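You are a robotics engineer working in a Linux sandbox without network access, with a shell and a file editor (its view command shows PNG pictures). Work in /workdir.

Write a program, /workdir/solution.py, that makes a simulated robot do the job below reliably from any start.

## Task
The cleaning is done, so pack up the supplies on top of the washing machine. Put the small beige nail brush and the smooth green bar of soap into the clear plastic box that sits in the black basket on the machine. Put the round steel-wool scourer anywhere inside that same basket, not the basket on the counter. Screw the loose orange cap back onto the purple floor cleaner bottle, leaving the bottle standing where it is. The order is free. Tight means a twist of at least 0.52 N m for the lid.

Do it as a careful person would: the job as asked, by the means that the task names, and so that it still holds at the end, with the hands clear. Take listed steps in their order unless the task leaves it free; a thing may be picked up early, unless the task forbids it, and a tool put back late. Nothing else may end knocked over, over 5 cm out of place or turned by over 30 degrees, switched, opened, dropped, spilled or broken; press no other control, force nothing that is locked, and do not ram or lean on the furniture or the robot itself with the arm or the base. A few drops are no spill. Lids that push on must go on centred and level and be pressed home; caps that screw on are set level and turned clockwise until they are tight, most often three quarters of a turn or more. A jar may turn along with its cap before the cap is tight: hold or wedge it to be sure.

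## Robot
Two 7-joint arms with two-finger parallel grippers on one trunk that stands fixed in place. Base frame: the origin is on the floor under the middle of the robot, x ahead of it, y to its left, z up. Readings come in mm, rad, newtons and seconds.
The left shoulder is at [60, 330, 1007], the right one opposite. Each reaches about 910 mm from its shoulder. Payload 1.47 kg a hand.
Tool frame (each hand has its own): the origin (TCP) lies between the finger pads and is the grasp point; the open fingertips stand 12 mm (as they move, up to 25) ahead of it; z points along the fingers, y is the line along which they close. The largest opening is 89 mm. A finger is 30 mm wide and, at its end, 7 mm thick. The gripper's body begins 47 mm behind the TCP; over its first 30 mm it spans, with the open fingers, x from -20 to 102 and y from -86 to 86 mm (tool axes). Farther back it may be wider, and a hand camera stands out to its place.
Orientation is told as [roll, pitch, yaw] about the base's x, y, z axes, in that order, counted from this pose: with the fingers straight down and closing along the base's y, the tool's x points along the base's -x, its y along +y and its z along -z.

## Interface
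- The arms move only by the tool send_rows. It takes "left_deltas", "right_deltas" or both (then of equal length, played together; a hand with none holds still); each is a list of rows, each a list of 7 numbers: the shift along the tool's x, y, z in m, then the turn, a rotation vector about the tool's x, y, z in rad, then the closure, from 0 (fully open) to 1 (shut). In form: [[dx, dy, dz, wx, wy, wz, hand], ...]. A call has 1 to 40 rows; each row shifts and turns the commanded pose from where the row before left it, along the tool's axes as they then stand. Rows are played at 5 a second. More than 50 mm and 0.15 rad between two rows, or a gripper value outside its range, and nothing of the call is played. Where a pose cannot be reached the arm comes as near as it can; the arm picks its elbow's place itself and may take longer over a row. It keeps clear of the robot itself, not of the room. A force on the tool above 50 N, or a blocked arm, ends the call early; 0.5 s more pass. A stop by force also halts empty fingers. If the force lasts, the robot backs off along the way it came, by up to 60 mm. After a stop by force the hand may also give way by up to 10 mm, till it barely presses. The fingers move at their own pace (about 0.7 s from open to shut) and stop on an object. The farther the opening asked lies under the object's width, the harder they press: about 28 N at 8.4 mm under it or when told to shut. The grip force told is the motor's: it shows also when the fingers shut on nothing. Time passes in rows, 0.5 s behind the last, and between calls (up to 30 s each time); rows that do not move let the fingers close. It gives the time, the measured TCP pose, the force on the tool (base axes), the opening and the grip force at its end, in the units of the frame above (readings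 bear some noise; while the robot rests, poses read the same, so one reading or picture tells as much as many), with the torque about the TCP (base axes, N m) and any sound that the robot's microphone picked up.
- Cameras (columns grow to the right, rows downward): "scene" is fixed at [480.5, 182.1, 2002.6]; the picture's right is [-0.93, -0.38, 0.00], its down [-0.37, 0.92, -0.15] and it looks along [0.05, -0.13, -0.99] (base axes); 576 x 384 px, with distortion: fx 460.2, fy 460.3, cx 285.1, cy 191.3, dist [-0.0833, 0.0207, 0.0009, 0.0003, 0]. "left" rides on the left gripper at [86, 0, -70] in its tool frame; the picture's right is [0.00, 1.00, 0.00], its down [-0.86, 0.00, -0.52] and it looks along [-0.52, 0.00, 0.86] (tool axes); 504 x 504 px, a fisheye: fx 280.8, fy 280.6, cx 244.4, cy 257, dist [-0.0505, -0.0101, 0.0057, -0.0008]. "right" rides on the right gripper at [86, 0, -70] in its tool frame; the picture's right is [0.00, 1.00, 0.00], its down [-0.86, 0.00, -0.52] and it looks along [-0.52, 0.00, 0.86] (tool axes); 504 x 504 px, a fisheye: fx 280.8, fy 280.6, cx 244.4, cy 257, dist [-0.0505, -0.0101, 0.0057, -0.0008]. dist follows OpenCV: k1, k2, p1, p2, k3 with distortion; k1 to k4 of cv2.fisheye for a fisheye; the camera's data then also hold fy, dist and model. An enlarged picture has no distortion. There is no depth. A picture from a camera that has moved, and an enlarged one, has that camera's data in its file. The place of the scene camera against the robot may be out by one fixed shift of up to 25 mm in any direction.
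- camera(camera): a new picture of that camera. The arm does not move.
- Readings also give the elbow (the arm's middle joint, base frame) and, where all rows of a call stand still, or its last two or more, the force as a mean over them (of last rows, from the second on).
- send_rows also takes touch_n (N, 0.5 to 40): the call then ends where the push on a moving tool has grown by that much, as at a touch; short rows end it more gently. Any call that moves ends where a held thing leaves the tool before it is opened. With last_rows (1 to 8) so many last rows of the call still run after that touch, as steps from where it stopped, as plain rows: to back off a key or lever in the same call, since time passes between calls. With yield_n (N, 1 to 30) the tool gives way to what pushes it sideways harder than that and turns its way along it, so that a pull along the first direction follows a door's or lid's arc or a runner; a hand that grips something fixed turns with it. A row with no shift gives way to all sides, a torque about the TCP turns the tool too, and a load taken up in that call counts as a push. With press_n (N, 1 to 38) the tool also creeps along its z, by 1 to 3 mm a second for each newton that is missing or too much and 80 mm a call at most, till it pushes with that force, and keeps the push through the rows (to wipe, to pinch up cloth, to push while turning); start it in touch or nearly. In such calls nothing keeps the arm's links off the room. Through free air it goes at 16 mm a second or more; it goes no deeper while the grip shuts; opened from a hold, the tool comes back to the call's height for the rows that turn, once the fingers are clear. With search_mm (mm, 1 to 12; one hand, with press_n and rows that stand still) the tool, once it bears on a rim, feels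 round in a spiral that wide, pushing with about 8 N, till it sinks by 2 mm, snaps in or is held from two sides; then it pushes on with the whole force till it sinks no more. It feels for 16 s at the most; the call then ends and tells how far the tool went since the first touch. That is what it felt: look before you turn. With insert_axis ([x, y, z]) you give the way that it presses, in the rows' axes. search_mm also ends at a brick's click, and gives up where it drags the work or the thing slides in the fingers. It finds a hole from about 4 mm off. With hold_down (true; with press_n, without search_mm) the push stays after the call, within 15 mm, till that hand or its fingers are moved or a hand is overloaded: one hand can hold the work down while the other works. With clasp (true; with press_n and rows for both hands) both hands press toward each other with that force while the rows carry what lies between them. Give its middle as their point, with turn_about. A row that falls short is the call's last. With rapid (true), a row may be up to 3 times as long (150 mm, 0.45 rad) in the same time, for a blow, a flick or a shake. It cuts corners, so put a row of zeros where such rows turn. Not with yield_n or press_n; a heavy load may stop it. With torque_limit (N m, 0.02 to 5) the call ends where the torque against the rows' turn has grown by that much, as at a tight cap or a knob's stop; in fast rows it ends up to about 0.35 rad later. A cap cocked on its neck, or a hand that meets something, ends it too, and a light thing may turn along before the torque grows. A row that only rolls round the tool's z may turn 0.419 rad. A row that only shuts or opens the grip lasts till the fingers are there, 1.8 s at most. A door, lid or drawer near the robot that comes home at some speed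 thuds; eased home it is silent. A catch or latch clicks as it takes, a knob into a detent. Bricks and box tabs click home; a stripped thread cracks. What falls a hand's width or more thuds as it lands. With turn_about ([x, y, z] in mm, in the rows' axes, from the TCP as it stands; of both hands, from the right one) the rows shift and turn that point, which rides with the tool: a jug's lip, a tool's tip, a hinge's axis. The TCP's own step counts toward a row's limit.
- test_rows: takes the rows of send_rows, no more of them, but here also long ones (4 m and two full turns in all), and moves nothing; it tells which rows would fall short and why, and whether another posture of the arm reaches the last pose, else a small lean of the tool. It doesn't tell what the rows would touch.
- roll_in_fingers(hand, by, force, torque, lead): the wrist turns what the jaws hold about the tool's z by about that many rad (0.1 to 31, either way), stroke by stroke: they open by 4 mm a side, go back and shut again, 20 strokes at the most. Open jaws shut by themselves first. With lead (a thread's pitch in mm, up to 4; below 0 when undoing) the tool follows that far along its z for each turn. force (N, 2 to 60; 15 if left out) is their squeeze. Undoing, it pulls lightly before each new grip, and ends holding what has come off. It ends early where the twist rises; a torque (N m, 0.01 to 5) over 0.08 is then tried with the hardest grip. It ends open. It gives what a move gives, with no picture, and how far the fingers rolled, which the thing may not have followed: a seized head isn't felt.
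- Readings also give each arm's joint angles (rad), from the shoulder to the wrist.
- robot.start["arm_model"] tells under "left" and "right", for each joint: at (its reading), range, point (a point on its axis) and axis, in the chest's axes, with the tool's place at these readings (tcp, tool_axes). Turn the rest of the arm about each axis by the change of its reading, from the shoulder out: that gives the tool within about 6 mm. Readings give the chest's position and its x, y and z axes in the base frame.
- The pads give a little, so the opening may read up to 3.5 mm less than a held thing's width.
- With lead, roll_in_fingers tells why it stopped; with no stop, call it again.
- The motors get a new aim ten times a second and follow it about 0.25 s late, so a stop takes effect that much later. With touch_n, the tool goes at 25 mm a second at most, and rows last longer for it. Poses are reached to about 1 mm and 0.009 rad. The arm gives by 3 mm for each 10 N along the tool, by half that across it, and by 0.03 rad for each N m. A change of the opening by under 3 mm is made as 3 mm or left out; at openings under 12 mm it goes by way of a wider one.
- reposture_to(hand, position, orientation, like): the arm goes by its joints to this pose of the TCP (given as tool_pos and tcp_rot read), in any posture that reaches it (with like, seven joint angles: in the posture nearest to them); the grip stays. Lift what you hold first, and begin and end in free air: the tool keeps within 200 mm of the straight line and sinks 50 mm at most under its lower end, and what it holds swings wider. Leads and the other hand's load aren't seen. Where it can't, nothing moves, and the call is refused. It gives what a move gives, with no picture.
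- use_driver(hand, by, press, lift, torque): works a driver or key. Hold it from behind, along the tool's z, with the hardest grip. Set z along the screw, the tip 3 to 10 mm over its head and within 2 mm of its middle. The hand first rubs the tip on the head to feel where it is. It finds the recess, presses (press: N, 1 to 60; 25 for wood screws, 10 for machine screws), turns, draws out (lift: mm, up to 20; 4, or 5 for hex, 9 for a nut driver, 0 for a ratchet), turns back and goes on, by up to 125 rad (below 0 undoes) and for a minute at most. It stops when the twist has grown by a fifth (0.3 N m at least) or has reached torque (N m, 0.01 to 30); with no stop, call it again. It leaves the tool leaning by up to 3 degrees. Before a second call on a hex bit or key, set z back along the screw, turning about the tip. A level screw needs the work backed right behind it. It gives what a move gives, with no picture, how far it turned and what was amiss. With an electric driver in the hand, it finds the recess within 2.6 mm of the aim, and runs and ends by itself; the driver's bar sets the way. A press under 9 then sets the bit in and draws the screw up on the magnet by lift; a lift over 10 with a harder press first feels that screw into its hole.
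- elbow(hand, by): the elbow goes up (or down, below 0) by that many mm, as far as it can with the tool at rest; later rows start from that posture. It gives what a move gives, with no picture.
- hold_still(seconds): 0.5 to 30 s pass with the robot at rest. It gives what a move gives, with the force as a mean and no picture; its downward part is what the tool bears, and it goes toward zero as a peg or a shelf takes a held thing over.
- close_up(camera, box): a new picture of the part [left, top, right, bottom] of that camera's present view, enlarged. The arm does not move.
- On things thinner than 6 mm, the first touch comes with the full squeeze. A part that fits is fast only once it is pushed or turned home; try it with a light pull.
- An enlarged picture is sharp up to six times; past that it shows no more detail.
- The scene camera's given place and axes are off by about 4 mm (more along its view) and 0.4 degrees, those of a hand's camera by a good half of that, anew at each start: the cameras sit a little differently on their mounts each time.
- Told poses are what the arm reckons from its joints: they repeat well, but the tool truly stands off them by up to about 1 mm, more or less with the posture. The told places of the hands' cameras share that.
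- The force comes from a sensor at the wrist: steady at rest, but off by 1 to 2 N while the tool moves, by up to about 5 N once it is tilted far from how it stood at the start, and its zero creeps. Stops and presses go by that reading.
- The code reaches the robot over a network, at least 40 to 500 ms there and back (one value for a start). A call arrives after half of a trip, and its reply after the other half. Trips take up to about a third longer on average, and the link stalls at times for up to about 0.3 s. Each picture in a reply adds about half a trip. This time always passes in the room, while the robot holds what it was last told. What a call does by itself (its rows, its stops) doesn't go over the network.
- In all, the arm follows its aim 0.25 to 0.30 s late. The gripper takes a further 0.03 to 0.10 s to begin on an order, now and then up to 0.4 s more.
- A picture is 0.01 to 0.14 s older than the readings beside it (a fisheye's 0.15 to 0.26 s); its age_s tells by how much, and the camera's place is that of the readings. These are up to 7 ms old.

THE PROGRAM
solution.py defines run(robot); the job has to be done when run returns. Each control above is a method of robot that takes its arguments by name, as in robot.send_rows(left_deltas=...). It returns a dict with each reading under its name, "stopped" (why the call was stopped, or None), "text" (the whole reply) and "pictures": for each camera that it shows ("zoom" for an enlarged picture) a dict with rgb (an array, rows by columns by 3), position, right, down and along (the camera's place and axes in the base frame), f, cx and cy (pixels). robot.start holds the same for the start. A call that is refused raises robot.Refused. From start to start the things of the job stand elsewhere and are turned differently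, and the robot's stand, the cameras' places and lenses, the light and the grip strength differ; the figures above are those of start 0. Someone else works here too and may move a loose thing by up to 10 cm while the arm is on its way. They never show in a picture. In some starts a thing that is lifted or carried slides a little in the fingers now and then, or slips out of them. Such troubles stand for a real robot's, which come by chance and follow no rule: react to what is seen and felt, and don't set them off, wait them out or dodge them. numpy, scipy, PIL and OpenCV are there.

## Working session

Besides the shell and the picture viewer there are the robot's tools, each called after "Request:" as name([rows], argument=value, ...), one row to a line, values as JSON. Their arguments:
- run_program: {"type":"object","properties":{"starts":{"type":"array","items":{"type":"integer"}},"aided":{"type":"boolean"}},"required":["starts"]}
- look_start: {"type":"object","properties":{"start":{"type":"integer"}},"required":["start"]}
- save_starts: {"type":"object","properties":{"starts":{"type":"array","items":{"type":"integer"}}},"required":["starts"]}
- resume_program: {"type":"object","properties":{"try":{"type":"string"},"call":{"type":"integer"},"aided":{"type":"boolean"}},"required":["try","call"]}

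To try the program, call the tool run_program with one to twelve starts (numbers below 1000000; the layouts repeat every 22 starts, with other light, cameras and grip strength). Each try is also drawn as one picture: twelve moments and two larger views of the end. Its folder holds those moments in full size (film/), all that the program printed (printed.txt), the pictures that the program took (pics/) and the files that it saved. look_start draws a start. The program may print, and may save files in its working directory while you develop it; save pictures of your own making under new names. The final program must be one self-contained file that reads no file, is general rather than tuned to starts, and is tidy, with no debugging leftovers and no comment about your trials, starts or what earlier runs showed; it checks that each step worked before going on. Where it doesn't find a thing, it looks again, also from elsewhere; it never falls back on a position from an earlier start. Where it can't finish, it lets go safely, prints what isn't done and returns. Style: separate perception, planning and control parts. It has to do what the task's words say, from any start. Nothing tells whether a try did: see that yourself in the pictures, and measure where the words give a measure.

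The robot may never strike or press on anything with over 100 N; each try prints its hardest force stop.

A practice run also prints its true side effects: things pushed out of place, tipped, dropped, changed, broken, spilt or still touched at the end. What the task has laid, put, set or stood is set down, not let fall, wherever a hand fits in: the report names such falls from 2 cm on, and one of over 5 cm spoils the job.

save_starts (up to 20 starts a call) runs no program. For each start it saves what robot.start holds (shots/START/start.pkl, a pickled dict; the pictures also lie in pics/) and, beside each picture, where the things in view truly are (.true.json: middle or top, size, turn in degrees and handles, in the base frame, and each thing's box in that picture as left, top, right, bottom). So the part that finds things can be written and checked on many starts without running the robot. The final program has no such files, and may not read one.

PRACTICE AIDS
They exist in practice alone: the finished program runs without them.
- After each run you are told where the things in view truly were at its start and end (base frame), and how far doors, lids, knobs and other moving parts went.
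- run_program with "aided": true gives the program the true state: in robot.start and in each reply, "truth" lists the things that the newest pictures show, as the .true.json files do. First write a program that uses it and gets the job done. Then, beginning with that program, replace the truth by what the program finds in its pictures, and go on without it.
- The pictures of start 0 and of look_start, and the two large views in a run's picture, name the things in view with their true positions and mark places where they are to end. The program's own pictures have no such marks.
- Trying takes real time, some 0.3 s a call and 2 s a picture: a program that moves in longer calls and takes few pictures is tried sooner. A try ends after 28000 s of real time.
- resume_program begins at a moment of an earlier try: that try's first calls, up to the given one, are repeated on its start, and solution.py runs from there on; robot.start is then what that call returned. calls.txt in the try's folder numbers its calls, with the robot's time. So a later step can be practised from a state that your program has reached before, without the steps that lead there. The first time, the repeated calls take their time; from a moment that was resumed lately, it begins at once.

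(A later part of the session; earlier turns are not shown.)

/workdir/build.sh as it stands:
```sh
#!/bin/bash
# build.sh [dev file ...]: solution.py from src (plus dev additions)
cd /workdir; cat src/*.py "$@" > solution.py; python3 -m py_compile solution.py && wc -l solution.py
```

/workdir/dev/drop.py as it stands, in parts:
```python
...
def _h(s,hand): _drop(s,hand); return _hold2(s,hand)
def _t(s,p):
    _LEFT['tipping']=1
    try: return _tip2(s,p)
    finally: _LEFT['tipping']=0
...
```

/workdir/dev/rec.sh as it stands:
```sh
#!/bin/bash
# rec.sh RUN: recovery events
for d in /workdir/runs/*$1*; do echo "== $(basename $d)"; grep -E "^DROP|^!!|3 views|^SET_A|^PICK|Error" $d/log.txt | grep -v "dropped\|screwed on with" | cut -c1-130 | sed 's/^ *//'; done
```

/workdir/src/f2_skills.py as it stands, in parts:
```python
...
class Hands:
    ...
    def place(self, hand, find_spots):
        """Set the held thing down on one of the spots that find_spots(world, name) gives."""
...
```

```bash
cd /workdir && cat src/d2_find.py src/d3_eyes.py
```

```text
# ======================================================================================
# Perception: finding the machine and what stands on it
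# ======================================================================================

# The fields of the machine's top in the order that they cover each other: from u to u, from v to v, tone and blueness.
TOP_FIELDS = ((-277, 280, -287, 308, 0.9, -0.4), (-179, 223, -222, 237, -0.7, -0.1), (118, 223, -222, 237, -0.5, 0.7),
              (223, 280, -222, 237, 0.6, 0.1), (-262, -180, -220, 222, 0.6, 0.1), (-179, -99, -205, 225, 0.1, 0.2),
              (-227, -192, -95, 52, -0.9, 0.1), (-179, -105, -95, 110, 1.2, 0.0), (-147, -115, -85, 100, -1.0, 0.4))
ROUGH_SLOPE = 0.027     # a surface whose tone changes by more than this for each mm is rough


def locate_machine(view, near, reach, yaws, cell):
    """The best fit of the fields of the machine's top within reach of a place: (score, place)."""
    top = TopView(view, near, reach + 400, TOP_Z + 2, cell)

    def detail(values):
        return np.clip(top.smooth(values, 0.8 * cell) - top.smooth(values, 6 * cell), -0.5, 0.5)

    def patterns(u, v):
        painted = np.zeros((2, *u.shape), np.float32)
        for u0, u1, v0, v1, *colour in TOP_FIELDS:
            cover = ramp(np.minimum(u - u0, u1 - u), -cell / 2, cell / 2) * ramp(np.minimum(v - v0, v1 - v), -cell / 2, cell / 2)
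            painted += cover * (np.reshape(colour, (2, 1, 1)) - painted)
        details = np.array([detail(layer) for layer in painted])
        return details / (details ** 2).sum()

    score, yaw = top.scan([detail(top.of(view.tone)), detail(top.of(view.blueness))], patterns, 440, yaws)
    return top.peaks(score * (np.hypot(top.u, top.v) < reach), yaw, reach)[0]


def colour_cast(view, machine):
    """The redness and blueness that a camera shows for the white handle of the machine's lid."""
    bar = machine.point(*np.meshgrid(np.arange(-173, -155, 4), np.arange(-80, 100, 6)), TOP_Z + 7)
    tone, redness, blueness = (sample(layer, view.project(bar)) for layer in (view.tone, view.redness, view.blueness))
    bright = tone >= np.percentile(tone, 65)
    return np.array([np.median(redness[bright]), np.median(blueness[bright])])


def likeness(view, name):
    """How much each pixel has the colour of a thing, from 0 to 1."""
    red, blue = view.redness, view.blueness
    if name == "soap":
        return ramp(np.minimum(-red, 0.05 - blue), 0.0, 0.25)
    if name == "bottle":
        return ramp(np.minimum(1.4 * red, blue), 0.05, 0.4)
    bright = ramp(view.tone - np.log(0.5 * np.exp(np.percentile(view.tone, 90)) + 60), -1.5, -0.9)
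    if name == "cap":
        return ramp(np.minimum(2.2 * red + 0.5 * view.glare * ramp(blue, -0.2, -0.4), 0.15 - blue), 0.35, 0.8) * bright
    wood = ramp(red + 0.3 * blue, -0.02, 0.11) * ramp(blue, -0.03, -0.2) * ramp(blue, -0.95, -0.7) * bright
    return np.maximum(wood, 0.6 * view.glare * ramp(blue, 0.0, -0.08) * ramp(blue, -0.35, -0.25))


def speckle(top):
    """How strongly the tone varies round each cell, and that variation's doubled direction as a complex number."""
    tone = top.of(top.view.tone)
    du, dv = np.gradient(tone - top.smooth(tone, 3 * top.cell))
    total, straight, slanted = (top.smooth(part, 2.2 * top.cell) for part in (du * du + dv * dv, du * du - dv * dv, 2 * du * dv))
    return total, straight + 1j * slanted


def grey_speckle(view):
    """How much each pixel looks like steel wool from afar: grey, not black, and speckled rather than striped."""
    du, dv = np.gradient(cv2.GaussianBlur(view.tone, (0, 0), 0.7))
    total, straight, slanted = (cv2.GaussianBlur(part, (0, 0), 1.5) for part in (du * du + dv * dv, du * du - dv * dv, 2 * du * dv))
    speckled = ramp(np.sqrt(np.maximum(total - np.hypot(straight, slanted), 0)), 0.005, 0.03)
    tinted = np.hypot(cv2.GaussianBlur(view.redness, (0, 0), 1), 0.5 * cv2.GaussianBlur(view.blueness, (0, 0), 1))
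    level = view.tone - np.percentile(view.tone, 90)
    return speckled * ramp(tinted, 0.14, 0.06) * ramp(cv2.GaussianBlur(level, (0, 0), 1.5), -2.0, -1.4)


def fit_scourer(view, guess, reach):
    """The middle from which the scourer's dense wires run out to all sides: (share of its ring that shows them, place)."""
    top = TopView(view, guess, reach + 40, guess.z + 29, max(0.5, 0.9 / view.scale(guess.point(0, 0, guess.z))))
    total, direction = speckle(top)
    tangle = ramp(np.sqrt(np.maximum(total - np.abs(direction), 0)), 0.045, 0.085)
    direction /= total + 0.03 ** 2
    u, v = grid(38, top.cell)
    angle, ring = np.arctan2(v, u), band(np.hypot(u, v), 12, 33)
    sectors = []
    for middle in np.arange(6) * np.pi / 3:
        weights = ring * (np.abs(wrap(angle - middle)) < np.pi / 6) * 6
        sectors.append(-top.match(direction.real, weights * np.cos(2 * angle)) - top.match(direction.imag, weights * np.sin(2 * angle)))
    score = np.sort(sectors, 0)[:4].mean(0) * ramp(top.match(tangle, ring), 0.5, 0.8) * (np.hypot(top.u, top.v) < reach)
    return (top.peaks(score, 0.0, reach) or [(0.0, guess)])[0]


def skin(name, pitch=0.0, roll=0.0):
    """Points on the coloured part of a thing, from the middle of its underside as it would stand upright."""
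    shape = SHAPES[name]
    rim, normals = outline(shape.length / 2, shape.width / 2, shape.corner, 3.0)
    points = np.vstack([np.column_stack([rim - inset * normals, np.full(len(rim), height)]) for height, inset in shape.profile])
    return (points - shape.height / 2 * Z) @ (turn(Y, pitch) @ turn(X, roll)).T + shape.height / 2 * Z


def bottle_skin(place):
    """Points on the bottle; its body is a little squarer than an ellipse."""
    angle = np.linspace(0, 2 * np.pi, 48, endpoint=False)
    height, half_u, half_v = BOTTLE_PROFILE.T[..., None]
    power = np.where(half_u > half_v, 0.8, 1.0)
    u, v = (half * np.sign(wave) * np.abs(wave) ** power for half, wave in ((half_u, np.cos(angle)), (half_v, np.sin(angle))))
    return place.point(u, v, place.z + height).reshape(-1, 3)


def past_bottle(view, bottle):
    """Which pixels the bottle, with its orange label, does not cover."""
    mask = np.ones(view.tone.shape, np.float32)
    if bottle is not None:
        points = bottle_skin(bottle)
        points = points[view.margin(points) > -60]
        if len(points):
            cv2.fillConvexPoly(mask, cv2.convexHull(np.int32(view.project(points))), 0)
    return mask


def spot_thing(view, world, name, near, reach, count=1):
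    """Where on the machine a picture has a thing's colour and shape, or the scourer's speckle: (score, place), best first."""
    shape = SHAPES[name]
    top = TopView(view, near, reach + 70, near.z + 0.7 * shape.height, 3.0)
    image = (grey_speckle(view) if name == "scourer" else likeness(view, name)) * past_bottle(view, world.bottle)

    def patterns(u, v):
        distance = outline_distance(u, v, shape.length / 2, shape.width / 2, shape.corner)
        return [band(distance, -99, -3) - 0.7 * band(distance, 6, 18)]

    score, yaw = top.scan([top.of(image)], patterns, 66, [0.0] if shape.round else np.arange(18) * np.pi / 18)
    inside = (world.top_gap(top.points * (1, 1, 0)) < 0) & (np.hypot(top.u, top.v) < reach)
    return top.peaks(score * inside, yaw, 55.0, count)


def fit_solid(sights, model, guess, spread, reaches=(14, 7, 3)):
    """Fit a thing's pose to (view, image) pairs, then to the sharpest edges: (share of its outline that the images bear out, values)."""
    values, share = fit_contour(sights, model, guess, spread, reaches)
    return share, fit_contour([(view, view.colour) for view, _ in sights], model, values, spread, (2, 1.3))[0]


def fit_thing(view, name, guess, by_colour=True):
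    """Where a thing lies, near a guess, by its colour or else by any edges: (share, place)."""
    points, image = skin(name, guess.pitch, guess.roll), likeness(view, name) if by_colour else view.colour
    share, (x, y, _, yaw, *_) = fit_solid(
        [(view, image)], lambda p: points @ (turn(Z, p[3]) @ turn(Y, p[4]) @ turn(X, p[5])).T + p[:3],
        (guess.x, guess.y, guess.z, guess.yaw, 0, 0), (15, 15, 3, 0.3, 0.06, 0.03))
    return share, replace(guess, x=x, y=y, yaw=guess.yaw if SHAPES[name].round else yaw)


def underside_sign(view, name, centre, axes):
    """Above zero where the side that should be a thing's underside is rough, as bristles and the inside of a cap are;
    below zero where it is smooth, and zero where it is out of sight. The centre is that of the coloured part."""
    u, v = (axis.ravel() for axis in np.meshgrid(np.linspace(-1, 1, 61), np.linspace(-1, 1, 25)))
    facing, scale = unit(centre - view.eye) @ axes[:, 2], view.scale(centre)

    def slopes(patch, direction, blur):
        tone = cv2.GaussianBlur(view.tone, (0, 0), max(blur * scale, 0.8))
        ends = sample(tone, view.project(centre + (patch + np.array([[direction], [-direction]]) / 2) @ axes.T))
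        return ends[0] - ends[1]

    if name == "brush":
        bristles = np.column_stack([35 * u, 9 * v, np.full(len(u), -19)])
        slope, shown = np.median(np.abs(slopes(bristles, X, 0.4))), ramp(facing, -0.5, -0.2)
    else:
        mouth = np.column_stack([13 * u, 13 * v, np.full(len(u), -12)])[np.hypot(u, v) < 1]
        slope, shown = np.hypot(slopes(mouth, X, 0.8), slopes(mouth, Y, 0.8)).mean(), ramp(facing, 0.1, 0.4)
    return shown * np.log(slope / ROUGH_SLOPE + 0.1)


def fit_tumbled(views, name, guess):
    """Where and how a thing lies that may have come to rest any way up, and on top of something: (share, place)."""
    shape, sights = SHAPES[name], [(view, likeness(view, name)) for view in views]
    waist = (shape.profile[0][0] + shape.height) / 2
    points = skin(name) - waist * Z

    def fit(start):
        share, values = fit_solid(sights, lambda p: points @ (Rotation.from_rotvec(p[3:]).as_matrix() @ start).T + p[:3],
                                  (guess.x, guess.y, guess.z + 20, 0, 0, 0), (20, 20, 20, 0.4, 0.4, 0.4), (22, 12, 6, 3))
        return share, values[:3], Rotation.from_rotvec(values[3:]).as_matrix() @ start

    def merit(share, centre, axes):
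        signs = [axes[2, 2]] if name == "soap" else [underside_sign(view, name, centre, axes) for view in views]
        return share + 0.06 * np.mean(signs) + 0.004 * axes[:, 2] @ guess.axes[:, 2]

    leans = [(0, 0), *((yaw, 45) for yaw in range(0, 360, 60)), (0, 90), (60, 90), (120, 90)]
    starts = ([turn(Z, yaw) @ turn(Y, pitch) for yaw, pitch in np.radians(leans)] if shape.round
              else turn(Z, guess.yaw) @ turn(X, np.radians((0, 45, -45, 90))))
    either_way = [(share, centre, axes @ turn(X, flip)) for share, centre, axes in map(fit, starts) for flip in (0, np.pi)]
    share, centre, axes = max(either_way, key=lambda fit: merit(*fit))
    place = lying(shape, centre + (shape.height / 2 - waist) * axes[:, 2], axes, 0.18)
    floor = guess.z + shape.sag(place.pitch) * shape.round
    return share, place if abs(place.z - floor) > 7 else replace(place, z=floor)


def fit_held(view, grip, position, axes):
    """How a thing sits in the fingers of a tool at this pose: (share, grip)."""
    points, image = skin(grip.name, roll=grip.roll), likeness(view, grip.name)

    def slid(p):
        return replace(grip, foot=turn(Y, p[3]) @ grip.foot + p[:3], axes=turn(Y, p[3]) @ grip.axes)

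    def model(p):
        return position + (slid(p).foot + points @ slid(p).axes.T) @ axes.T

    starts = [(0, 0, 0, 0), (0, 0, 0, 0.2), (0, 0, 0, -0.2), (0, 0, 0, 0.4), (0, 0, 0, -0.4), (14, 0, 0, 0), (-14, 0, 0, 0), (0, 0, 12, 0)]
    fits = [fit_solid([(view, image)], model, start, (8, 3, 5, 0.06)) for start in starts]
    share, values = max(fits, key=lambda fit: fit[0] - 0.25 * abs(fit[1][3]) - 0.003 * np.linalg.norm(fit[1][:3]))
    return share, slid(values)


def bright_lines(top):
    tone = top.of(top.view.tone)
    return ramp(tone - cv2.morphologyEx(tone, cv2.MORPH_OPEN, np.ones((5, 5))), 0.1, 0.7)


def darkness(top):
    """How dark it is round each cell, from 0 to 1, against the bright parts of the picture."""
    return ramp(top.smooth(top.of(top.view.tone), 7) - np.percentile(top.view.tone, 90), -0.8, -1.3)


def spot_box(view, near, reach, yaws, count):
    """Where a picture has a bright line on black that is shaped like the clear box's rim, best first."""
    top = TopView(view, near, reach + 130, BOX_RIM_Z, 3.0)

    def patterns(u, v):
        distance = outline_distance(u, v, *BOX_RIM_HALF, BOX_CORNER)
        return [band(distance, -4, 4) - band(np.abs(distance), 9, 20)]

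    score, yaw = top.scan([bright_lines(top) * darkness(top)], patterns, 130, yaws)
    return [place for _, place in top.peaks(score * (np.hypot(top.u, top.v) < reach), yaw, 40, count)]


def fit_box(view, guess):
    """Where the box stands, near a guess: (share of its rim that shows as a bright line with black round it, place)."""
    rim, normals = outline(*BOX_RIM_HALF, BOX_CORNER, 4.0)
    (x, y, yaw, z), _ = fit_contour([(view, view.tone)], lambda p: Place(*p[:3]).point(*rim.T, p[3]),
                                    (guess.x, guess.y, guess.yaw, BOX_RIM_Z), (15, 15, 0.2, 1.5), (14, 8, 5, 5), line=True)
    box = Place(x, y, yaw)
    across = box.point(*(rim + np.arange(-12, 25, 1.5)[:, None, None] * normals).transpose(2, 0, 1), z)
    tone = sample(view.tone, view.project(across))
    inner, line, outer = tone[:4].mean(0), tone[6:11].max(0), np.log(np.exp(tone[13:]).mean(0))
    shown = ramp(line - np.maximum(inner, outer), 0.1, 0.35) * ramp(outer - np.percentile(view.tone, 90), -1.1, -1.5)
    return float(np.mean(shown * (view.margin(across[8]) > 2))), box


def locate_basket(view, box):
    """The basket round the box, from above: dark up to its rim, with the striped cloth across one long side."""
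    top = TopView(view, box, 290, BASKET_RIM_Z, 3.0)
    plain = cv2.medianBlur(top.of(view.tone), 5)
    edges = np.clip(plain - top.smooth(plain, 9), -0.2, 0.2) * 5
    cream = ramp(top.of(view.blueness), -0.05, -0.2) * ramp(top.of(view.redness), 0.12, 0.04)

    def patterns(u, v):
        distance = outline_distance(u, v, *BASKET_RIM_HALF, BASKET_CORNER) - 4
        cloth = (np.abs(u) < CLOTH_HALF_LENGTH - 15) & (v > 0)
        return [(band(distance, 0, 10) - band(distance, -10, 0)) * ~cloth, 8 * band(distance, -16, 4) * cloth]

    found = []
    for side in (0, np.pi):
        score, yaw = top.scan([edges, bright_lines(top) * cream], patterns, 220, side + np.radians(np.arange(-12, 13, 4)))
        usual = box.shifted(0, 0, side).shifted(0, BOX_OFFSET)
        off = np.hypot(*usual.local(top.points))
        score = 1 + score - np.minimum(off / 50, 0.4) - 2 * np.abs(yaw - side)
        found += [(fit, usual if apart(place, usual) < 20 else place) for fit, place in top.peaks(score * (off < 60), yaw, 60)]
    return max(found, key=lambda peak: peak[0])[1]


def fit_bottle(views, guess, yaws=(0.0,), reaches=(12, 6, 4)):
    """Where the bottle stands, near a guess: (share, place)."""
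    sights = [(view, likeness(view, "bottle")) for view in views]

    def model(p):
        points = bottle_skin(Place(*p[:3]))
        return points + np.outer(points[:, 2] - TOP_Z - 130, (p[3], p[4], 0))

    fits = [fit_contour(sights, model, (guess.x, guess.y, guess.yaw + yaw, 0, 0), (25, 25, 0.6, 0.015, 0.015), reaches) for yaw in yaws]
    values, share = max(fits, key=lambda fit: fit[1])
    return share, Place(*values[:3])


def locate_bottle(views, near, reach):
    """The place where all views show purple from the bottle's foot up to its neck: (share, place)."""
    score = 0
    for view in views:
        purple = likeness(view, "bottle")
        for height, radius in ((8, 30), (160, 30), (222, 20)):
            top = TopView(view, near, reach + 40, TOP_Z + height, 5.0)
            score = score + top.match(top.of(purple), band(np.hypot(*grid(40, 5.0)), -9, radius))
    found = top.peaks(score * (np.hypot(top.u, top.v) < reach), 0.0, reach)
    return fit_bottle(views, found[0][1], np.arange(4) * np.pi / 4, (30, 20, 12, 6, 4)) if found else (0.0, near)


def fit_level(view, points):
    """How far something at a known height lies beside its model's points, by its sharpest edges: (share, shift)."""
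    fits = [fit_contour([(view, view.colour)], lambda p: points + p, (u, v, 0), (8, 8, 0.5), (5, 3, 2, 1.3))
            for u, v in ((0, 0), (5, 0), (-5, 0), (0, 5), (0, -5))]
    shift, share = max(fits, key=lambda fit: fit[1] - 0.02 * np.linalg.norm(fit[0]))
    return share, shift * (1, 1, 0)


# ======================================================================================
# Perception: keeping track of the scene
# ======================================================================================

SURE = 1.3      # a thing that shows this many times as clearly as it must is not looked for any farther


class Camera:
    """One camera with its latest whole view, and what has been learnt of its shift (in its own axes) and its tint."""

    def __init__(self, body, name):
        self.body, self.name = body, name
        self.shift, self.tint = np.zeros(3), np.zeros(2)
        self.view = View(body.readings["pictures"][name])

    def look(self):
        self.view = View(self.body.call("camera", camera=self.name)["pictures"][self.name], self.shift, self.tint)

    def close_up(self, point, radius):
        """An enlarged view of a ball round a point, or the whole view if the point is not well inside it."""
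        if self.view.margin(point) < 12:
            return self.view
        middle, half = self.view.project(point), max(radius * self.view.scale(point), 32)
        box = np.clip([middle - half, middle + half], 0, self.view.size - 1).astype(int).ravel().tolist()
        return View(self.body.call("close_up", camera=self.name, box=box)["pictures"]["zoom"], self.shift, self.tint)

    def close_up_of(self, name, place):
        shape = SHAPES[name]
        return self.close_up(place.point(0, 0, place.z + shape.height / 2), shape.length / 2 + 32)

    def surer(self, known, seen):
        """The place to keep: the distant scene camera overrules what is known only where something has clearly moved."""
        unmoved = known is not None and apart(known, seen) < 14 and abs(twist(known, seen)) < 0.25
        return known if self.name == "scene" and unmoved else seen


class Eyes:
    """Looks with the robot's cameras and keeps the world up to date."""

    def __init__(self, body):
        self.body = body
        self.cameras = {name: Camera(body, name) for name in CAMERAS}
        self.world = World(self.calibrate())
        self.doubted = set()    # the things that may lie any way up

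    def calibrate(self):
        """Find the machine, and by it each camera's tint and the scene camera's shift against the robot."""
        for camera in self.cameras.values():
            score, rough = locate_machine(camera.view, Place(550, 0), 550, np.radians(np.arange(-90, 91, 4)), 10.0)
            if score > 0.25:
                break
        else:
            raise Trouble("the washing machine is not to be seen")
        rough = locate_machine(camera.view, rough, 50, np.radians(np.arange(-3, 3.5, 0.5)), 4.0)[1]
        fits = {name: locate_machine(camera.view, rough, 50, [0.0], 4.0) for name, camera in self.cameras.items()}
        for name, camera in self.cameras.items():
            camera.tint = colour_cast(camera.view, fits[name][1])
        trust = [1e-4 if name == "scene" else max(score - 0.15, 0) for name, (score, _) in fits.items()]
        middle = np.average([place.xy for _, place in fits.values()], 0, trust)
        scene = self.cameras["scene"]
        scene.shift = scene.view.axes[:, :2] @ (middle - fits["scene"][1].xy)
        return Place(*middle, rough.yaw)

    def nearest_cameras(self):
        middle = self.world.machine.point(0, 0, TOP_Z)
        return [*sorted(HANDS, key=lambda hand: np.linalg.norm(self.body.pose(hand)[0] - middle)), "scene"]

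    def missing(self, names, cameras=None):
        """Look with the cameras in turn for all that is named, till it is found for sure; gives what none of them shows."""
        clarity = dict.fromkeys(names, 0.0)
        for camera in map(self.cameras.get, cameras or self.nearest_cameras()):
            doubtful = [name for name in names if clarity[name] < SURE]
            if doubtful:
                camera.look()
                clarity.update({name: self.find(camera, name, clarity[name]) for name in doubtful})
        return [name for name in names if not clarity[name]]

    def find(self, camera, name, to_beat=0.0):
        """Look for something in a camera's latest view; gives how clearly it has been seen so far, or zero."""
        if name in SHAPES:
            return self.find_thing(camera, name, to_beat) or self.confirm_thing(camera, name)
        return SURE * (self.find_box(camera) if name == "box" else self.find_bottle(camera))

    def find_box(self, camera):
        """The farther from its known place the box seems to be, the more of its rim has to show."""
        world, known = self.world, self.world.box
        searches = [(known, 130, np.arange(-32, 33, 4))] if known else []
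        for near, reach, yaws in searches + [(world.machine, 330, np.arange(0, 180, 4))]:
            guesses = [known] * (near is known) + spot_box(camera.view, near, reach, np.radians(yaws), 4)
            share, box = max((fit_box(camera.view, guess) for guess in guesses), key=lambda fit: fit[0], default=(0.0, None))
            if share > (0.78 if near is not known else 0.55 if apart(known, box) > 25 else 0.35):
                if known:
                    world.move_box(camera.surer(known, box))
                else:
                    world.box, world.basket = box, locate_basket(camera.view, box)
                return True
        return False

    def find_bottle(self, camera):
        world, known = self.world, self.world.bottle
        fits = [fit_bottle([camera.view], known)] if known else []
        share, guess = max(fits + [locate_bottle([camera.view], world.machine, 400)], key=lambda fit: fit[0])
        if share > 0.2:
            share, guess = fit_bottle([camera.close_up(guess.point(0, 0, TOP_Z + 130), 150)], guess, (0.0, 0.3, -0.3))
        if share > 0.35:
            world.bottle = camera.surer(known, guess)
        return share > 0.35 or (share > 0.25 and known is not None and apart(known, guess) < 15)

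    def check_bottle(self):
        """Measure the bottle from two sides: with both hands' cameras or, where one has no view of it, with the scene camera."""
        if not self.missing(["bottle"]):
            for pair in itertools.combinations([self.cameras[name] for name in (*HANDS, "scene")], 2):
                for camera in pair:
                    camera.look()
                share, bottle = fit_bottle([camera.view for camera in pair], self.world.bottle, (0.0, 0.2, -0.2))
                if share > 0.28:
                    self.world.bottle = bottle
                    return
        raise Trouble("the bottle is no longer there")

    def find_thing(self, camera, name, to_beat):
        world, known, doubted = self.world, self.world.things.get(name), name in self.doubted
        count, least_score, least_share = (6, 0.0, 0.15) if name == "scourer" else (4, 0.2, 0.5) if doubted else (2, 0.35, 0.5)
        hard_to_spot = known and (name == "scourer" or not known.upright or known.z != world.support_z(known.xy))
        for near, reach in ([(known, 130)] if known else []) + [(world.machine, 400)]:
            spots = spot_thing(camera.view, world, name, near, reach, count)
            guesses = [replace(place, z=world.support_z(place.xy)) for score, place in spots if score > least_score]
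            for guess in [known] * bool(hard_to_spot and near is known and not doubted) + guesses:
                view = camera.close_up_of(name, guess)
                if name == "scourer":
                    share, place = fit_scourer(view, guess, 30) if view.scale(guess.point(0, 0, guess.z)) > 0.9 else (0.0, guess)
                else:
                    share, place = fit_tumbled([view], name, guess) if doubted else fit_thing(view, name, guess)
                if share / least_share > max(to_beat, 1) and (doubted or not world.taken(name, place)):
                    world.things[name], to_beat = camera.surer(known, place), share / least_share
                    if to_beat > SURE or (known and apart(known, place) < 25):
                        return to_beat
        return to_beat

    def note_lie(self, name, views):
        """Tell how a thing lies by close views of it from several sides."""
        guess = self.world.things.pop(name)
        share, place = fit_tumbled(views, name, replace(guess, z=self.world.support_z(guess.xy)))
        if share < 0.4:
            raise Trouble(f"what looked like the {name} is something else")
        self.world.things[name] = place

    def confirm_thing(self, camera, name):
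        """Glare can take a thing's colour; then its edges alone may show that it still lies where it was."""
        known = self.world.things.get(name)
        if known is None or name == "scourer":
            return 0.0
        share, place = fit_thing(camera.close_up_of(name, known), name, known, by_colour=False)
        if share < 0.6 or apart(known, place) > 12:
            return 0.0
        self.world.things[name] = camera.surer(known, place)
        return 1.0

    def check_grip(self, hand, grip):
        """How a thing now sits in the fingers, by the hand's latest view; as they centre it, it shows that camera's shift too."""
        if grip.name in ("scourer", "cap"):
            return grip
        camera = self.cameras[hand]
        share, seen = fit_held(camera.view, grip, *self.body.pose(hand))
        if share < 0.3:
            return grip
        aside = np.clip(camera.shift[0] - seen.middle[1], -5, 5) - camera.shift[0]
        camera.shift[0] += aside
        camera.view.eye += aside * camera.view.axes[0]
        seen = replace(seen, foot=seen.foot - seen.middle[1] * Y)
        slid = np.linalg.norm(seen.middle - grip.middle) > 2.5 or np.linalg.norm(rotation_between(grip.axes, seen.axes)) > 0.08
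        return seen if slid else grip

    def aim_cap(self, hand, grip):
        """Where to bring the held cap; seeing it and the bottle's mouth in one view cancels that camera's own errors."""
        camera, (foot, axes) = self.cameras[hand], grip.thing_pose(*self.body.pose(hand))
        mouth = self.world.bottle.point(0, 0, TOP_Z + MOUTH_HEIGHT)
        rim = outline(MOUTH_RADIUS, MOUTH_RADIUS, MOUTH_RADIUS, 1.5)[0] @ np.eye(2, 3)
        camera.look()
        cap_share, cap_shift = fit_level(camera.close_up(foot + 12 * axes[:, 2], 40), foot + skin("cap") @ axes.T)
        mouth_share, mouth_shift = fit_level(camera.close_up(mouth, 40), mouth + rim)
        return (mouth + mouth_shift * (mouth_share > 0.3) - cap_shift * (cap_share > 0.3))[:2]

    def cap_on_neck(self, name):
        """Where a camera shows the cap on the bottle's neck, or None."""
        camera, neck = self.cameras[name], replace(self.world.bottle, z=NECK_Z - CAP_SINK)
        camera.look()
        share, place = fit_thing(camera.close_up_of("cap", neck), "cap", neck)
        return place if share > 0.45 and apart(place, neck) < 15 else None
```

```bash
cd /workdir && sed -i 's/^def _t(s,p):/def _t(s,p):/' dev/drop.py && ./build.sh dev/log.py dev/drop.py
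```

```text
2362 solution.py
```

Request:
run_program(starts=[170,175], aided=true)

```text
start 170: the program ran to its end; ended at 594 s after 367 calls; force stops 0; side effects: none; picture: runs/029_start170/film.png
truly, at the start (base frame, mm): nail brush middle [740.0, -210.0, 867.0], turned 90.0 degrees; clear box top [760.0, 127.0, 858.0], turned -47.0 degrees; bar of soap middle [489.0, -212.0, 867.0], turned 92.0 degrees; steel scourer middle [450.0, -72.0, 869.0], turned -81.0 degrees; spare basket middle [741.0, 112.0, 923.0], turned -47.0 degrees; cleaner bottle middle [444.0, 190.0, 975.0], turned 0.0 degrees; lid middle [450.0, 60.0, 862.0], turned 0.0 degrees; checked cloth middle [543.0, -659.0, 933.0], its own corners [[548.0, -564.0, 861.0], [535.0, -758.0, 858.0], [561.0, -757.0, 894.0], [568.0, -554.0, 896.0]], 15% lying open; spare checked cloth middle [646.0, 37.0, 933.0], its own corners [[571.0, 109.0, 861.0], [709.0, -36.0, 859.0], [728.0, -22.0, 894.0], [594.0, 130.0, 895.0]], 17% lying open
truly, at the end (base frame, mm): nail brush middle [784.0, 96.0, 875.0], turned 178.0 degrees; bar of soap middle [734.0, 155.0, 873.0], turned -138.0 degrees; steel scourer middle [747.0, 143.0, 903.0], turned 107.0 degrees; spare basket middle [741.0, 112.0, 923.0], turned -47.0 degrees; cleaner bottle middle [443.0, 188.0, 975.0], turned 2.0 degrees; lid middle [440.0, 189.0, 1090.0], turned -100.0 degrees; first louvre pane middle [225.0, 588.0, 1424.0], turned to 0.0 degrees (shut 0.0, open 55.0); second louvre pane middle [225.0, 588.0, 1492.0], turned to 0.0 degrees (shut 0.0, open 55.0)
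truly, parts that move: washer power button slides from 0 (shut) to 2 (open) mm: -0 at the start, -0 to -0 on the way, -0 at the end; washer start button slides from 0 (shut) to 2 (open) mm: -0 at the start, -0 to -0 on the way, -0 at the end; washing machine lid turns from 0 (shut) to 98 (open) degrees: -0 at the start, -0 to -0 on the way, -0 at the end; first louvre pane turns from 0 (shut) to 55 (open) degrees: 0 at the start, 0 to 0 on the way, 0 at the end; second louvre pane turns from 0 (shut) to 55 (open) degrees: 0 at the start, 0 to 0 on the way, 0 at the end
DROP cap [([585.0, -87.0, 866.0], 13)]
Trouble: dropped
The cap is screwed on with 0.78 N m.
DROP soap [([527.0, -91.0, 871.0], 0)]
Trouble: dropped
DROP brush [([518.0, -59.0, 874.0], 90)]
DROP brush [([519.0, -53.0, 873.0], 180)]
All is packed, and the cap is tight.
calls 367 time 594.2

start 175: the program ran to its end; ended at 633 s after 496 calls; force stops 0; side effects: none; picture: runs/029_start175/film.png
truly, at the start (base frame, mm): nail brush middle [445.0, -672.0, 867.0], turned 45.0 degrees; clear box top [693.0, -467.0, 858.0], turned 155.0 degrees; bar of soap middle [267.0, -495.0, 867.0], turned 47.0 degrees; steel scourer middle [366.0, -355.0, 867.0], turned 55.0 degrees; spare basket middle [705.0, -446.0, 923.0], turned 155.0 degrees; cleaner bottle middle [519.0, -180.0, 975.0], turned -45.0 degrees; old coir scourer middle [537.0, 289.0, 1364.0]; washer start button middle [297.0, -420.0, 850.0], slid to -0.0 (shut 0.0, open 2.0); washer power button middle [308.0, -382.0, 850.0], slid to -0.0 (shut 0.0, open 2.0); lid middle [431.0, -276.0, 862.0], turned -45.0 degrees
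truly, at the end (base frame, mm): nail brush middle [658.0, -451.0, 875.0], turned 21.0 degrees; clear box top [693.0, -467.0, 858.0], turned 155.0 degrees; bar of soap middle [726.0, -481.0, 873.0], turned 65.0 degrees; steel scourer middle [707.0, -484.0, 903.0], turned -90.0 degrees; spare basket middle [705.0, -446.0, 923.0], turned 155.0 degrees; cleaner bottle middle [519.0, -179.0, 974.0], turned -45.0 degrees; old coir scourer middle [537.0, 289.0, 1364.0]; first louvre pane middle [646.0, 257.0, 1424.0], turned to 0.0 degrees (shut 0.0, open 55.0); second louvre pane middle [646.0, 257.0, 1492.0], turned to 0.0 degrees (shut 0.0, open 55.0); louvre lever middle [639.0, 262.0, 1559.0], turned to 0.0 degrees (shut 0.0, open 55.0)
truly, parts that move: washer start button slides from 0 (shut) to 2 (open) mm: -0 at the start, -0 to -0 on the way, -0 at the end; washer power button slides from 0 (shut) to 2 (open) mm: -0 at the start, -0 to -0 on the way, -0 at the end; first louvre pane turns from 0 (shut) to 55 (open) degrees: 0 at the start, 0 to 0 on the way, 0 at the end; second louvre pane turns from 0 (shut) to 55 (open) degrees: 0 at the start, 0 to 0 on the way, 0 at the end; louvre lever turns from 0 (shut) to 55 (open) degrees: 0 at the start, 0 to 0 on the way, 0 at the end; washing machine lid turns from 0 (shut) to 98 (open) degrees: -0 at the start, -0 to -0 on the way, -0 at the end; washer water valve turns from 0 (shut) to 90 (open) degrees: -0 at the start, -0 to -0 on the way, -0 at the end
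DROP cap [([467.0, -429.0, 866.0], 167)]
Trouble: dropped
Trouble: there is no room to take the cap
The cap is screwed on with 0.79 N m.
DROP soap [([411.0, -334.0, 866.0], 5)]
Trouble: dropped
DROP brush [([440.0, -567.0, 868.0], 90)]
DROP brush [([399.0, -393.0, 873.0], 0)]
All is packed, and the cap is tight.
calls 496 time 633.2
```

```bash
cd /workdir && dev/rec.sh 029
```

```text
== 029_start170
PICK left cap 10
DROP cap [([585.0, -87.0, 866.0], 13)]
fit_tumbled cap 3 views #52 share 0.81 pitch 15 roll 0 yaw 7 z 855 err [0. 2. 1.] tilt 15 true 13 
SET_ASIDE cap 0.0
PICK right cap 0
fit_tumbled cap 3 views #81 share 0.84 pitch 0 roll 0 yaw -34 z 850 err [-0.  3.  0.] tilt 0 true 0 
PICK left cap 10
PICK left soap -20
DROP soap [([527.0, -91.0, 871.0], 0)]
fit_tumbled soap 3 views #186 share 0.78 pitch 0 roll -0 yaw 30 z 856 err [-1.  3.  0.] tilt 0 true 0 
PICK left soap -20
SET_ASIDE brush
PICK right brush 0
DROP brush [([518.0, -59.0, 874.0], 90)]
fit_tumbled brush 3 views #249 share 0.70 pitch 0 roll 90 yaw 127 z 856 err [ 1.  1. -1.] tilt 90 true 90 
SET_ASIDE brush 0.0
PICK right brush 0
fit_tumbled brush 3 views #280 share 0.83 pitch 0 roll -180 yaw -90 z 850 err [0. 3. 0.] tilt 180 true 180 
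PICK left brush -20
DROP brush [([519.0, -53.0, 873.0], 180)]
fit_tumbled brush 3 views #315 share 0.88 pitch 0 roll 180 yaw 170 z 856 err [-2.  1.  0.] tilt 180 true 180 
PICK left brush -20
PICK left scourer -20
!! All is packed, and the cap is tight.
== 029_start175
PICK right cap 0
DROP cap [([467.0, -429.0, 866.0], 167)]
fit_tumbled cap 3 views #41 share 0.79 pitch 15 roll 180 yaw -30 z 855 err [1. 3. 1.] tilt 165 true 167 
SET_ASIDE cap 1.5707963267948966
PICK right cap -55
!! Trouble: there is no room to take the cap
fit_tumbled cap 3 views #103 share 0.71 pitch 15 roll 180 yaw -30 z 855 err [1. 3. 1.] tilt 165 true 167 
SET_ASIDE cap 1.5707963267948966
PICK right cap -55
fit_tumbled cap 3 views #150 share 0.78 pitch 90 roll 0 yaw 73 z 857 err [ 0.  2. -1.] tilt 90 true 90 
SET_ASIDE cap 0.0
SET_ASIDE cap 1.5707963267948966
PICK right cap 90
fit_tumbled cap 3 views #179 share 0.63 pitch 92 roll 0 yaw 137 z 858 err [ 0.  2. -0.] tilt 92 true 90 
SET_ASIDE cap 0.0
PICK right cap 30
fit_tumbled cap 3 views #208 share 0.68 pitch 0 roll 0 yaw -94 z 842 err [-0.  2. -8.] tilt 0 true 0 
PICK right cap 10
PICK right soap 0
DROP soap [([411.0, -334.0, 866.0], 5)]
fit_tumbled soap 3 views #313 share 0.77 pitch -1 roll -17 yaw 44 z 850 err [-2.  2. -1.] tilt 17 true 5 
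PICK right soap 0
PICK right brush 0
DROP brush [([440.0, -567.0, 868.0], 90)]
fit_tumbled brush 3 views #371 share 0.62 pitch 0 roll 90 yaw 120 z 850 err [ 0.  2. -1.] tilt 90 true 90 
SET_ASIDE brush 0.0
PICK right brush 0
fit_tumbled brush 3 views #401 share 0.69 pitch 0 roll -180 yaw -138 z 850 err [-0.  3.  0.] tilt 180 true 180 
PICK right brush 10
DROP brush [([399.0, -393.0, 873.0], 0)]
fit_tumbled brush 3 views #433 share 0.89 pitch 0 roll -0 yaw 48 z 848 err [-0.  3. -8.] tilt 0 true 0 
PICK right brush 0
PICK right scourer -10
!! All is packed, and the cap is tight.
```

```bash
cd /workdir && awk '/^SET_ASIDE cap/{c++} c==1' runs/029_start175/log.txt | cut -c1-170 | head -70
```

```text
SET_ASIDE cap 1.5707963267948966
    plan_grip cap right -55 
REST left
PICK right cap -55
  #59 t57 repost r  [ 459.7 -425.  1069. ] w 64.1 0.2 F [-1.1, -0.8, 1.1] 0.12 
    fit_thing 0.94 (471 -427) 
    find cap by right #61 (471 -427 -30) err (4 2 0) tilt 167 z 866 
    find bottle by right #62 (524 -186 -45) err (5 -6 -0) tilt 2 z 975 
  #63 t61 send_r r  [ 461.4 -426.2  938.6] w 64.1 0.0 F [-1.2, -0.8, 0.8] 0.11 
    fit_thing 0.95 (471 -428) 
    find cap by right #65 (471 -428 -30) err (4 1 0) tilt 167 z 866 
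    find bottle by right #65 NOT FOUND 
  #66 t63 send_r r  [ 461.6 -426.2  939.1] w 67.2 0.0 F [-1.0, -0.9, 0.6] 0.12 
  #67 t66 send_r r  [ 459.2 -424.7 1069.1] w 67.2 0.1 F [-1.1, -0.5, 0.6] 0.09 
  #68 t67 repost r  [ 461.8 -427.4 1068.8] w 67.2 0.0 F [-1.4, -0.6, 1.0] 0.11 
    fit_thing 0.93 (471 -427) 
    find cap by right #70 (471 -427 -30) err (4 2 0) tilt 167 z 866 
    find bottle by right #71 (524 -186 -45) err (5 -6 -0) tilt 2 z 975 
  #72 t71 send_r r  [ 462.8 -425.7  938.1] w 67.2 0.0 F [-1.3, -0.9, 0.9] 0.14 
    fit_thing 0.95 (471 -429) 
    find cap by right #74 (471 -429 -30) err (4 0 0) tilt 167 z 866 
    find bottle by right #74 NOT FOUND 
  #75 t73 send_r r  [ 462.9 -425.9  938.5] w 67.2 0.0 F [-1.2, -0.8, 1.1] 0.12 
  #76 t76 send_r r  [ 461.8 -427.  1069.8] w 67.2 0.0 F [-1.4, -0.5, 1.2] 0.09 
  #77 t77 repost r  [ 461.8 -427.1 1069.3] w 67.2 0.1 F [-1.2, -0.9, 1.1] 0.12 
    fit_thing 0.93 (471 -427) 
    find cap by right #79 (471 -427 -30) err (4 2 0) tilt 167 z 866 
    find bottle by right #80 (524 -186 -45) err (5 -6 -0) tilt 2 z 975 
  #81 t80 send_r r  [ 461.8 -427.1 1069.4] w 67.2 0.0 F [-1.2, -0.9, 0.8] 0.12 
  #82 t80 send_r r  [ 461.8 -427.1 1069.3] w 67.2 0.0 F [-1.2, -0.7, 1.2] 0.11 
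  #83 t81 repost r  [ 462.5 -426.  1069.2] w 67.2 0.1 F [-1.2, -1.0, 1.2] 0.13 
    fit_thing 0.93 (471 -427) 
    find cap by right #85 (471 -427 -30) err (4 2 0) tilt 167 z 866 
    find bottle by right #86 (524 -186 -45) err (5 -6 -0) tilt 2 z 975 
  #87 t84 send_r r  [ 462.5 -426.1 1069.2] w 67.2 0.0 F [-1.3, -0.8, 0.9] 0.12 
  #88 t85 send_r r  [ 462.5 -426.1 1069.2] w 67.2 0.1 F [-1.0, -0.9, 1.1] 0.11 
!! Trouble: there is no room to take the cap
RECOVER
  #89 t86 hold_s r  [ 462.5 -426.1 1069.2] w 67.2 0.1 F [-1.1, -0.9, 1.0] 0.12 
    find box by scene #90 (687 -472 -25) err (-6 -5 0) tilt None z 858 
    find bottle by scene #91 (524 -186 -45) err (5 -6 -0) tilt 2 z 975 
SEEK ['cap']
    fit_tumbled cap 1 views #93 share 0.73 pitch 0 roll 180 yaw 152 z 859 err [5. 1. 5.] tilt 180 true 167 
    find cap by right #93 (472 -428 152) err (5 1 0) tilt 167 z 866 
REST left
  #94 t90 repost r  [ 464.7 -327.5 1039.1] w 67.2 0.1 F [-0.7, -1.0, 0.7] 0.06 
  #95 t92 send_r r  [ 465.3 -326.2 1039.1] w 67.2 0.1 F [-0.8, -0.6, 0.4] 0.05 
  #98 t94 send_r r  [ 327.  -343.5 1038.2] w 67.2 0.1 F [-0.7, -0.5, 0.6] 0.04 
  #101 t97 send_r r  [ 379.6 -474.6 1039.8] w 67.2 0.0 F [-0.8, -0.6, 0.6] 0.05 
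    fit_tumbled cap 3 views #103 share 0.71 pitch 15 roll 180 yaw -30 z 855 err [1. 3. 1.] tilt 165 true 167 
    fit_scourer 0.00 (368 -355) 
    fit_scourer 0.00 (349 -389) 
    fit_scourer 0.00 (318 -438) 
    fit_scourer 0.00 (402 -388) 
    fit_scourer 0.00 (411 -448) 
    fit_scourer 0.00 (246 -396) 
    fit_scourer 0.00 (379 -314) 
    fit_scourer 0.00 (226 -411) 
    fit_scourer 0.00 (698 -526) 
    fit_scourer 0.00 (547 -331) 
    fit_scourer 0.00 (620 -437) 
    fit_scourer 0.00 (349 -389) 
    fit_scourer 0.00 (377 -518) 
    find scourer by right #117 NOT FOUND 1.1s
    find scourer by left #118 NOT FOUND 
    fit_scourer 0.36 (367 -363) 
    find scourer by scene #120 (368 -355 -44) err (2 0 0) tilt 0 z 868 
    inspect done 1.7s
```

```bash
cd /workdir && python3 - <<'E'
p='src/d2_find.py'; s=open(p).read()
s=s.replace("    return share, place if abs(place.z - floor) > 7 else replace(place, z=floor)","    return share, place if place.z > floor + 7 else replace(place, z=floor)")
open(p,'w').write(s)
E
./build.sh dev/log.py dev/drop.py
```

```text
2362 solution.py
```

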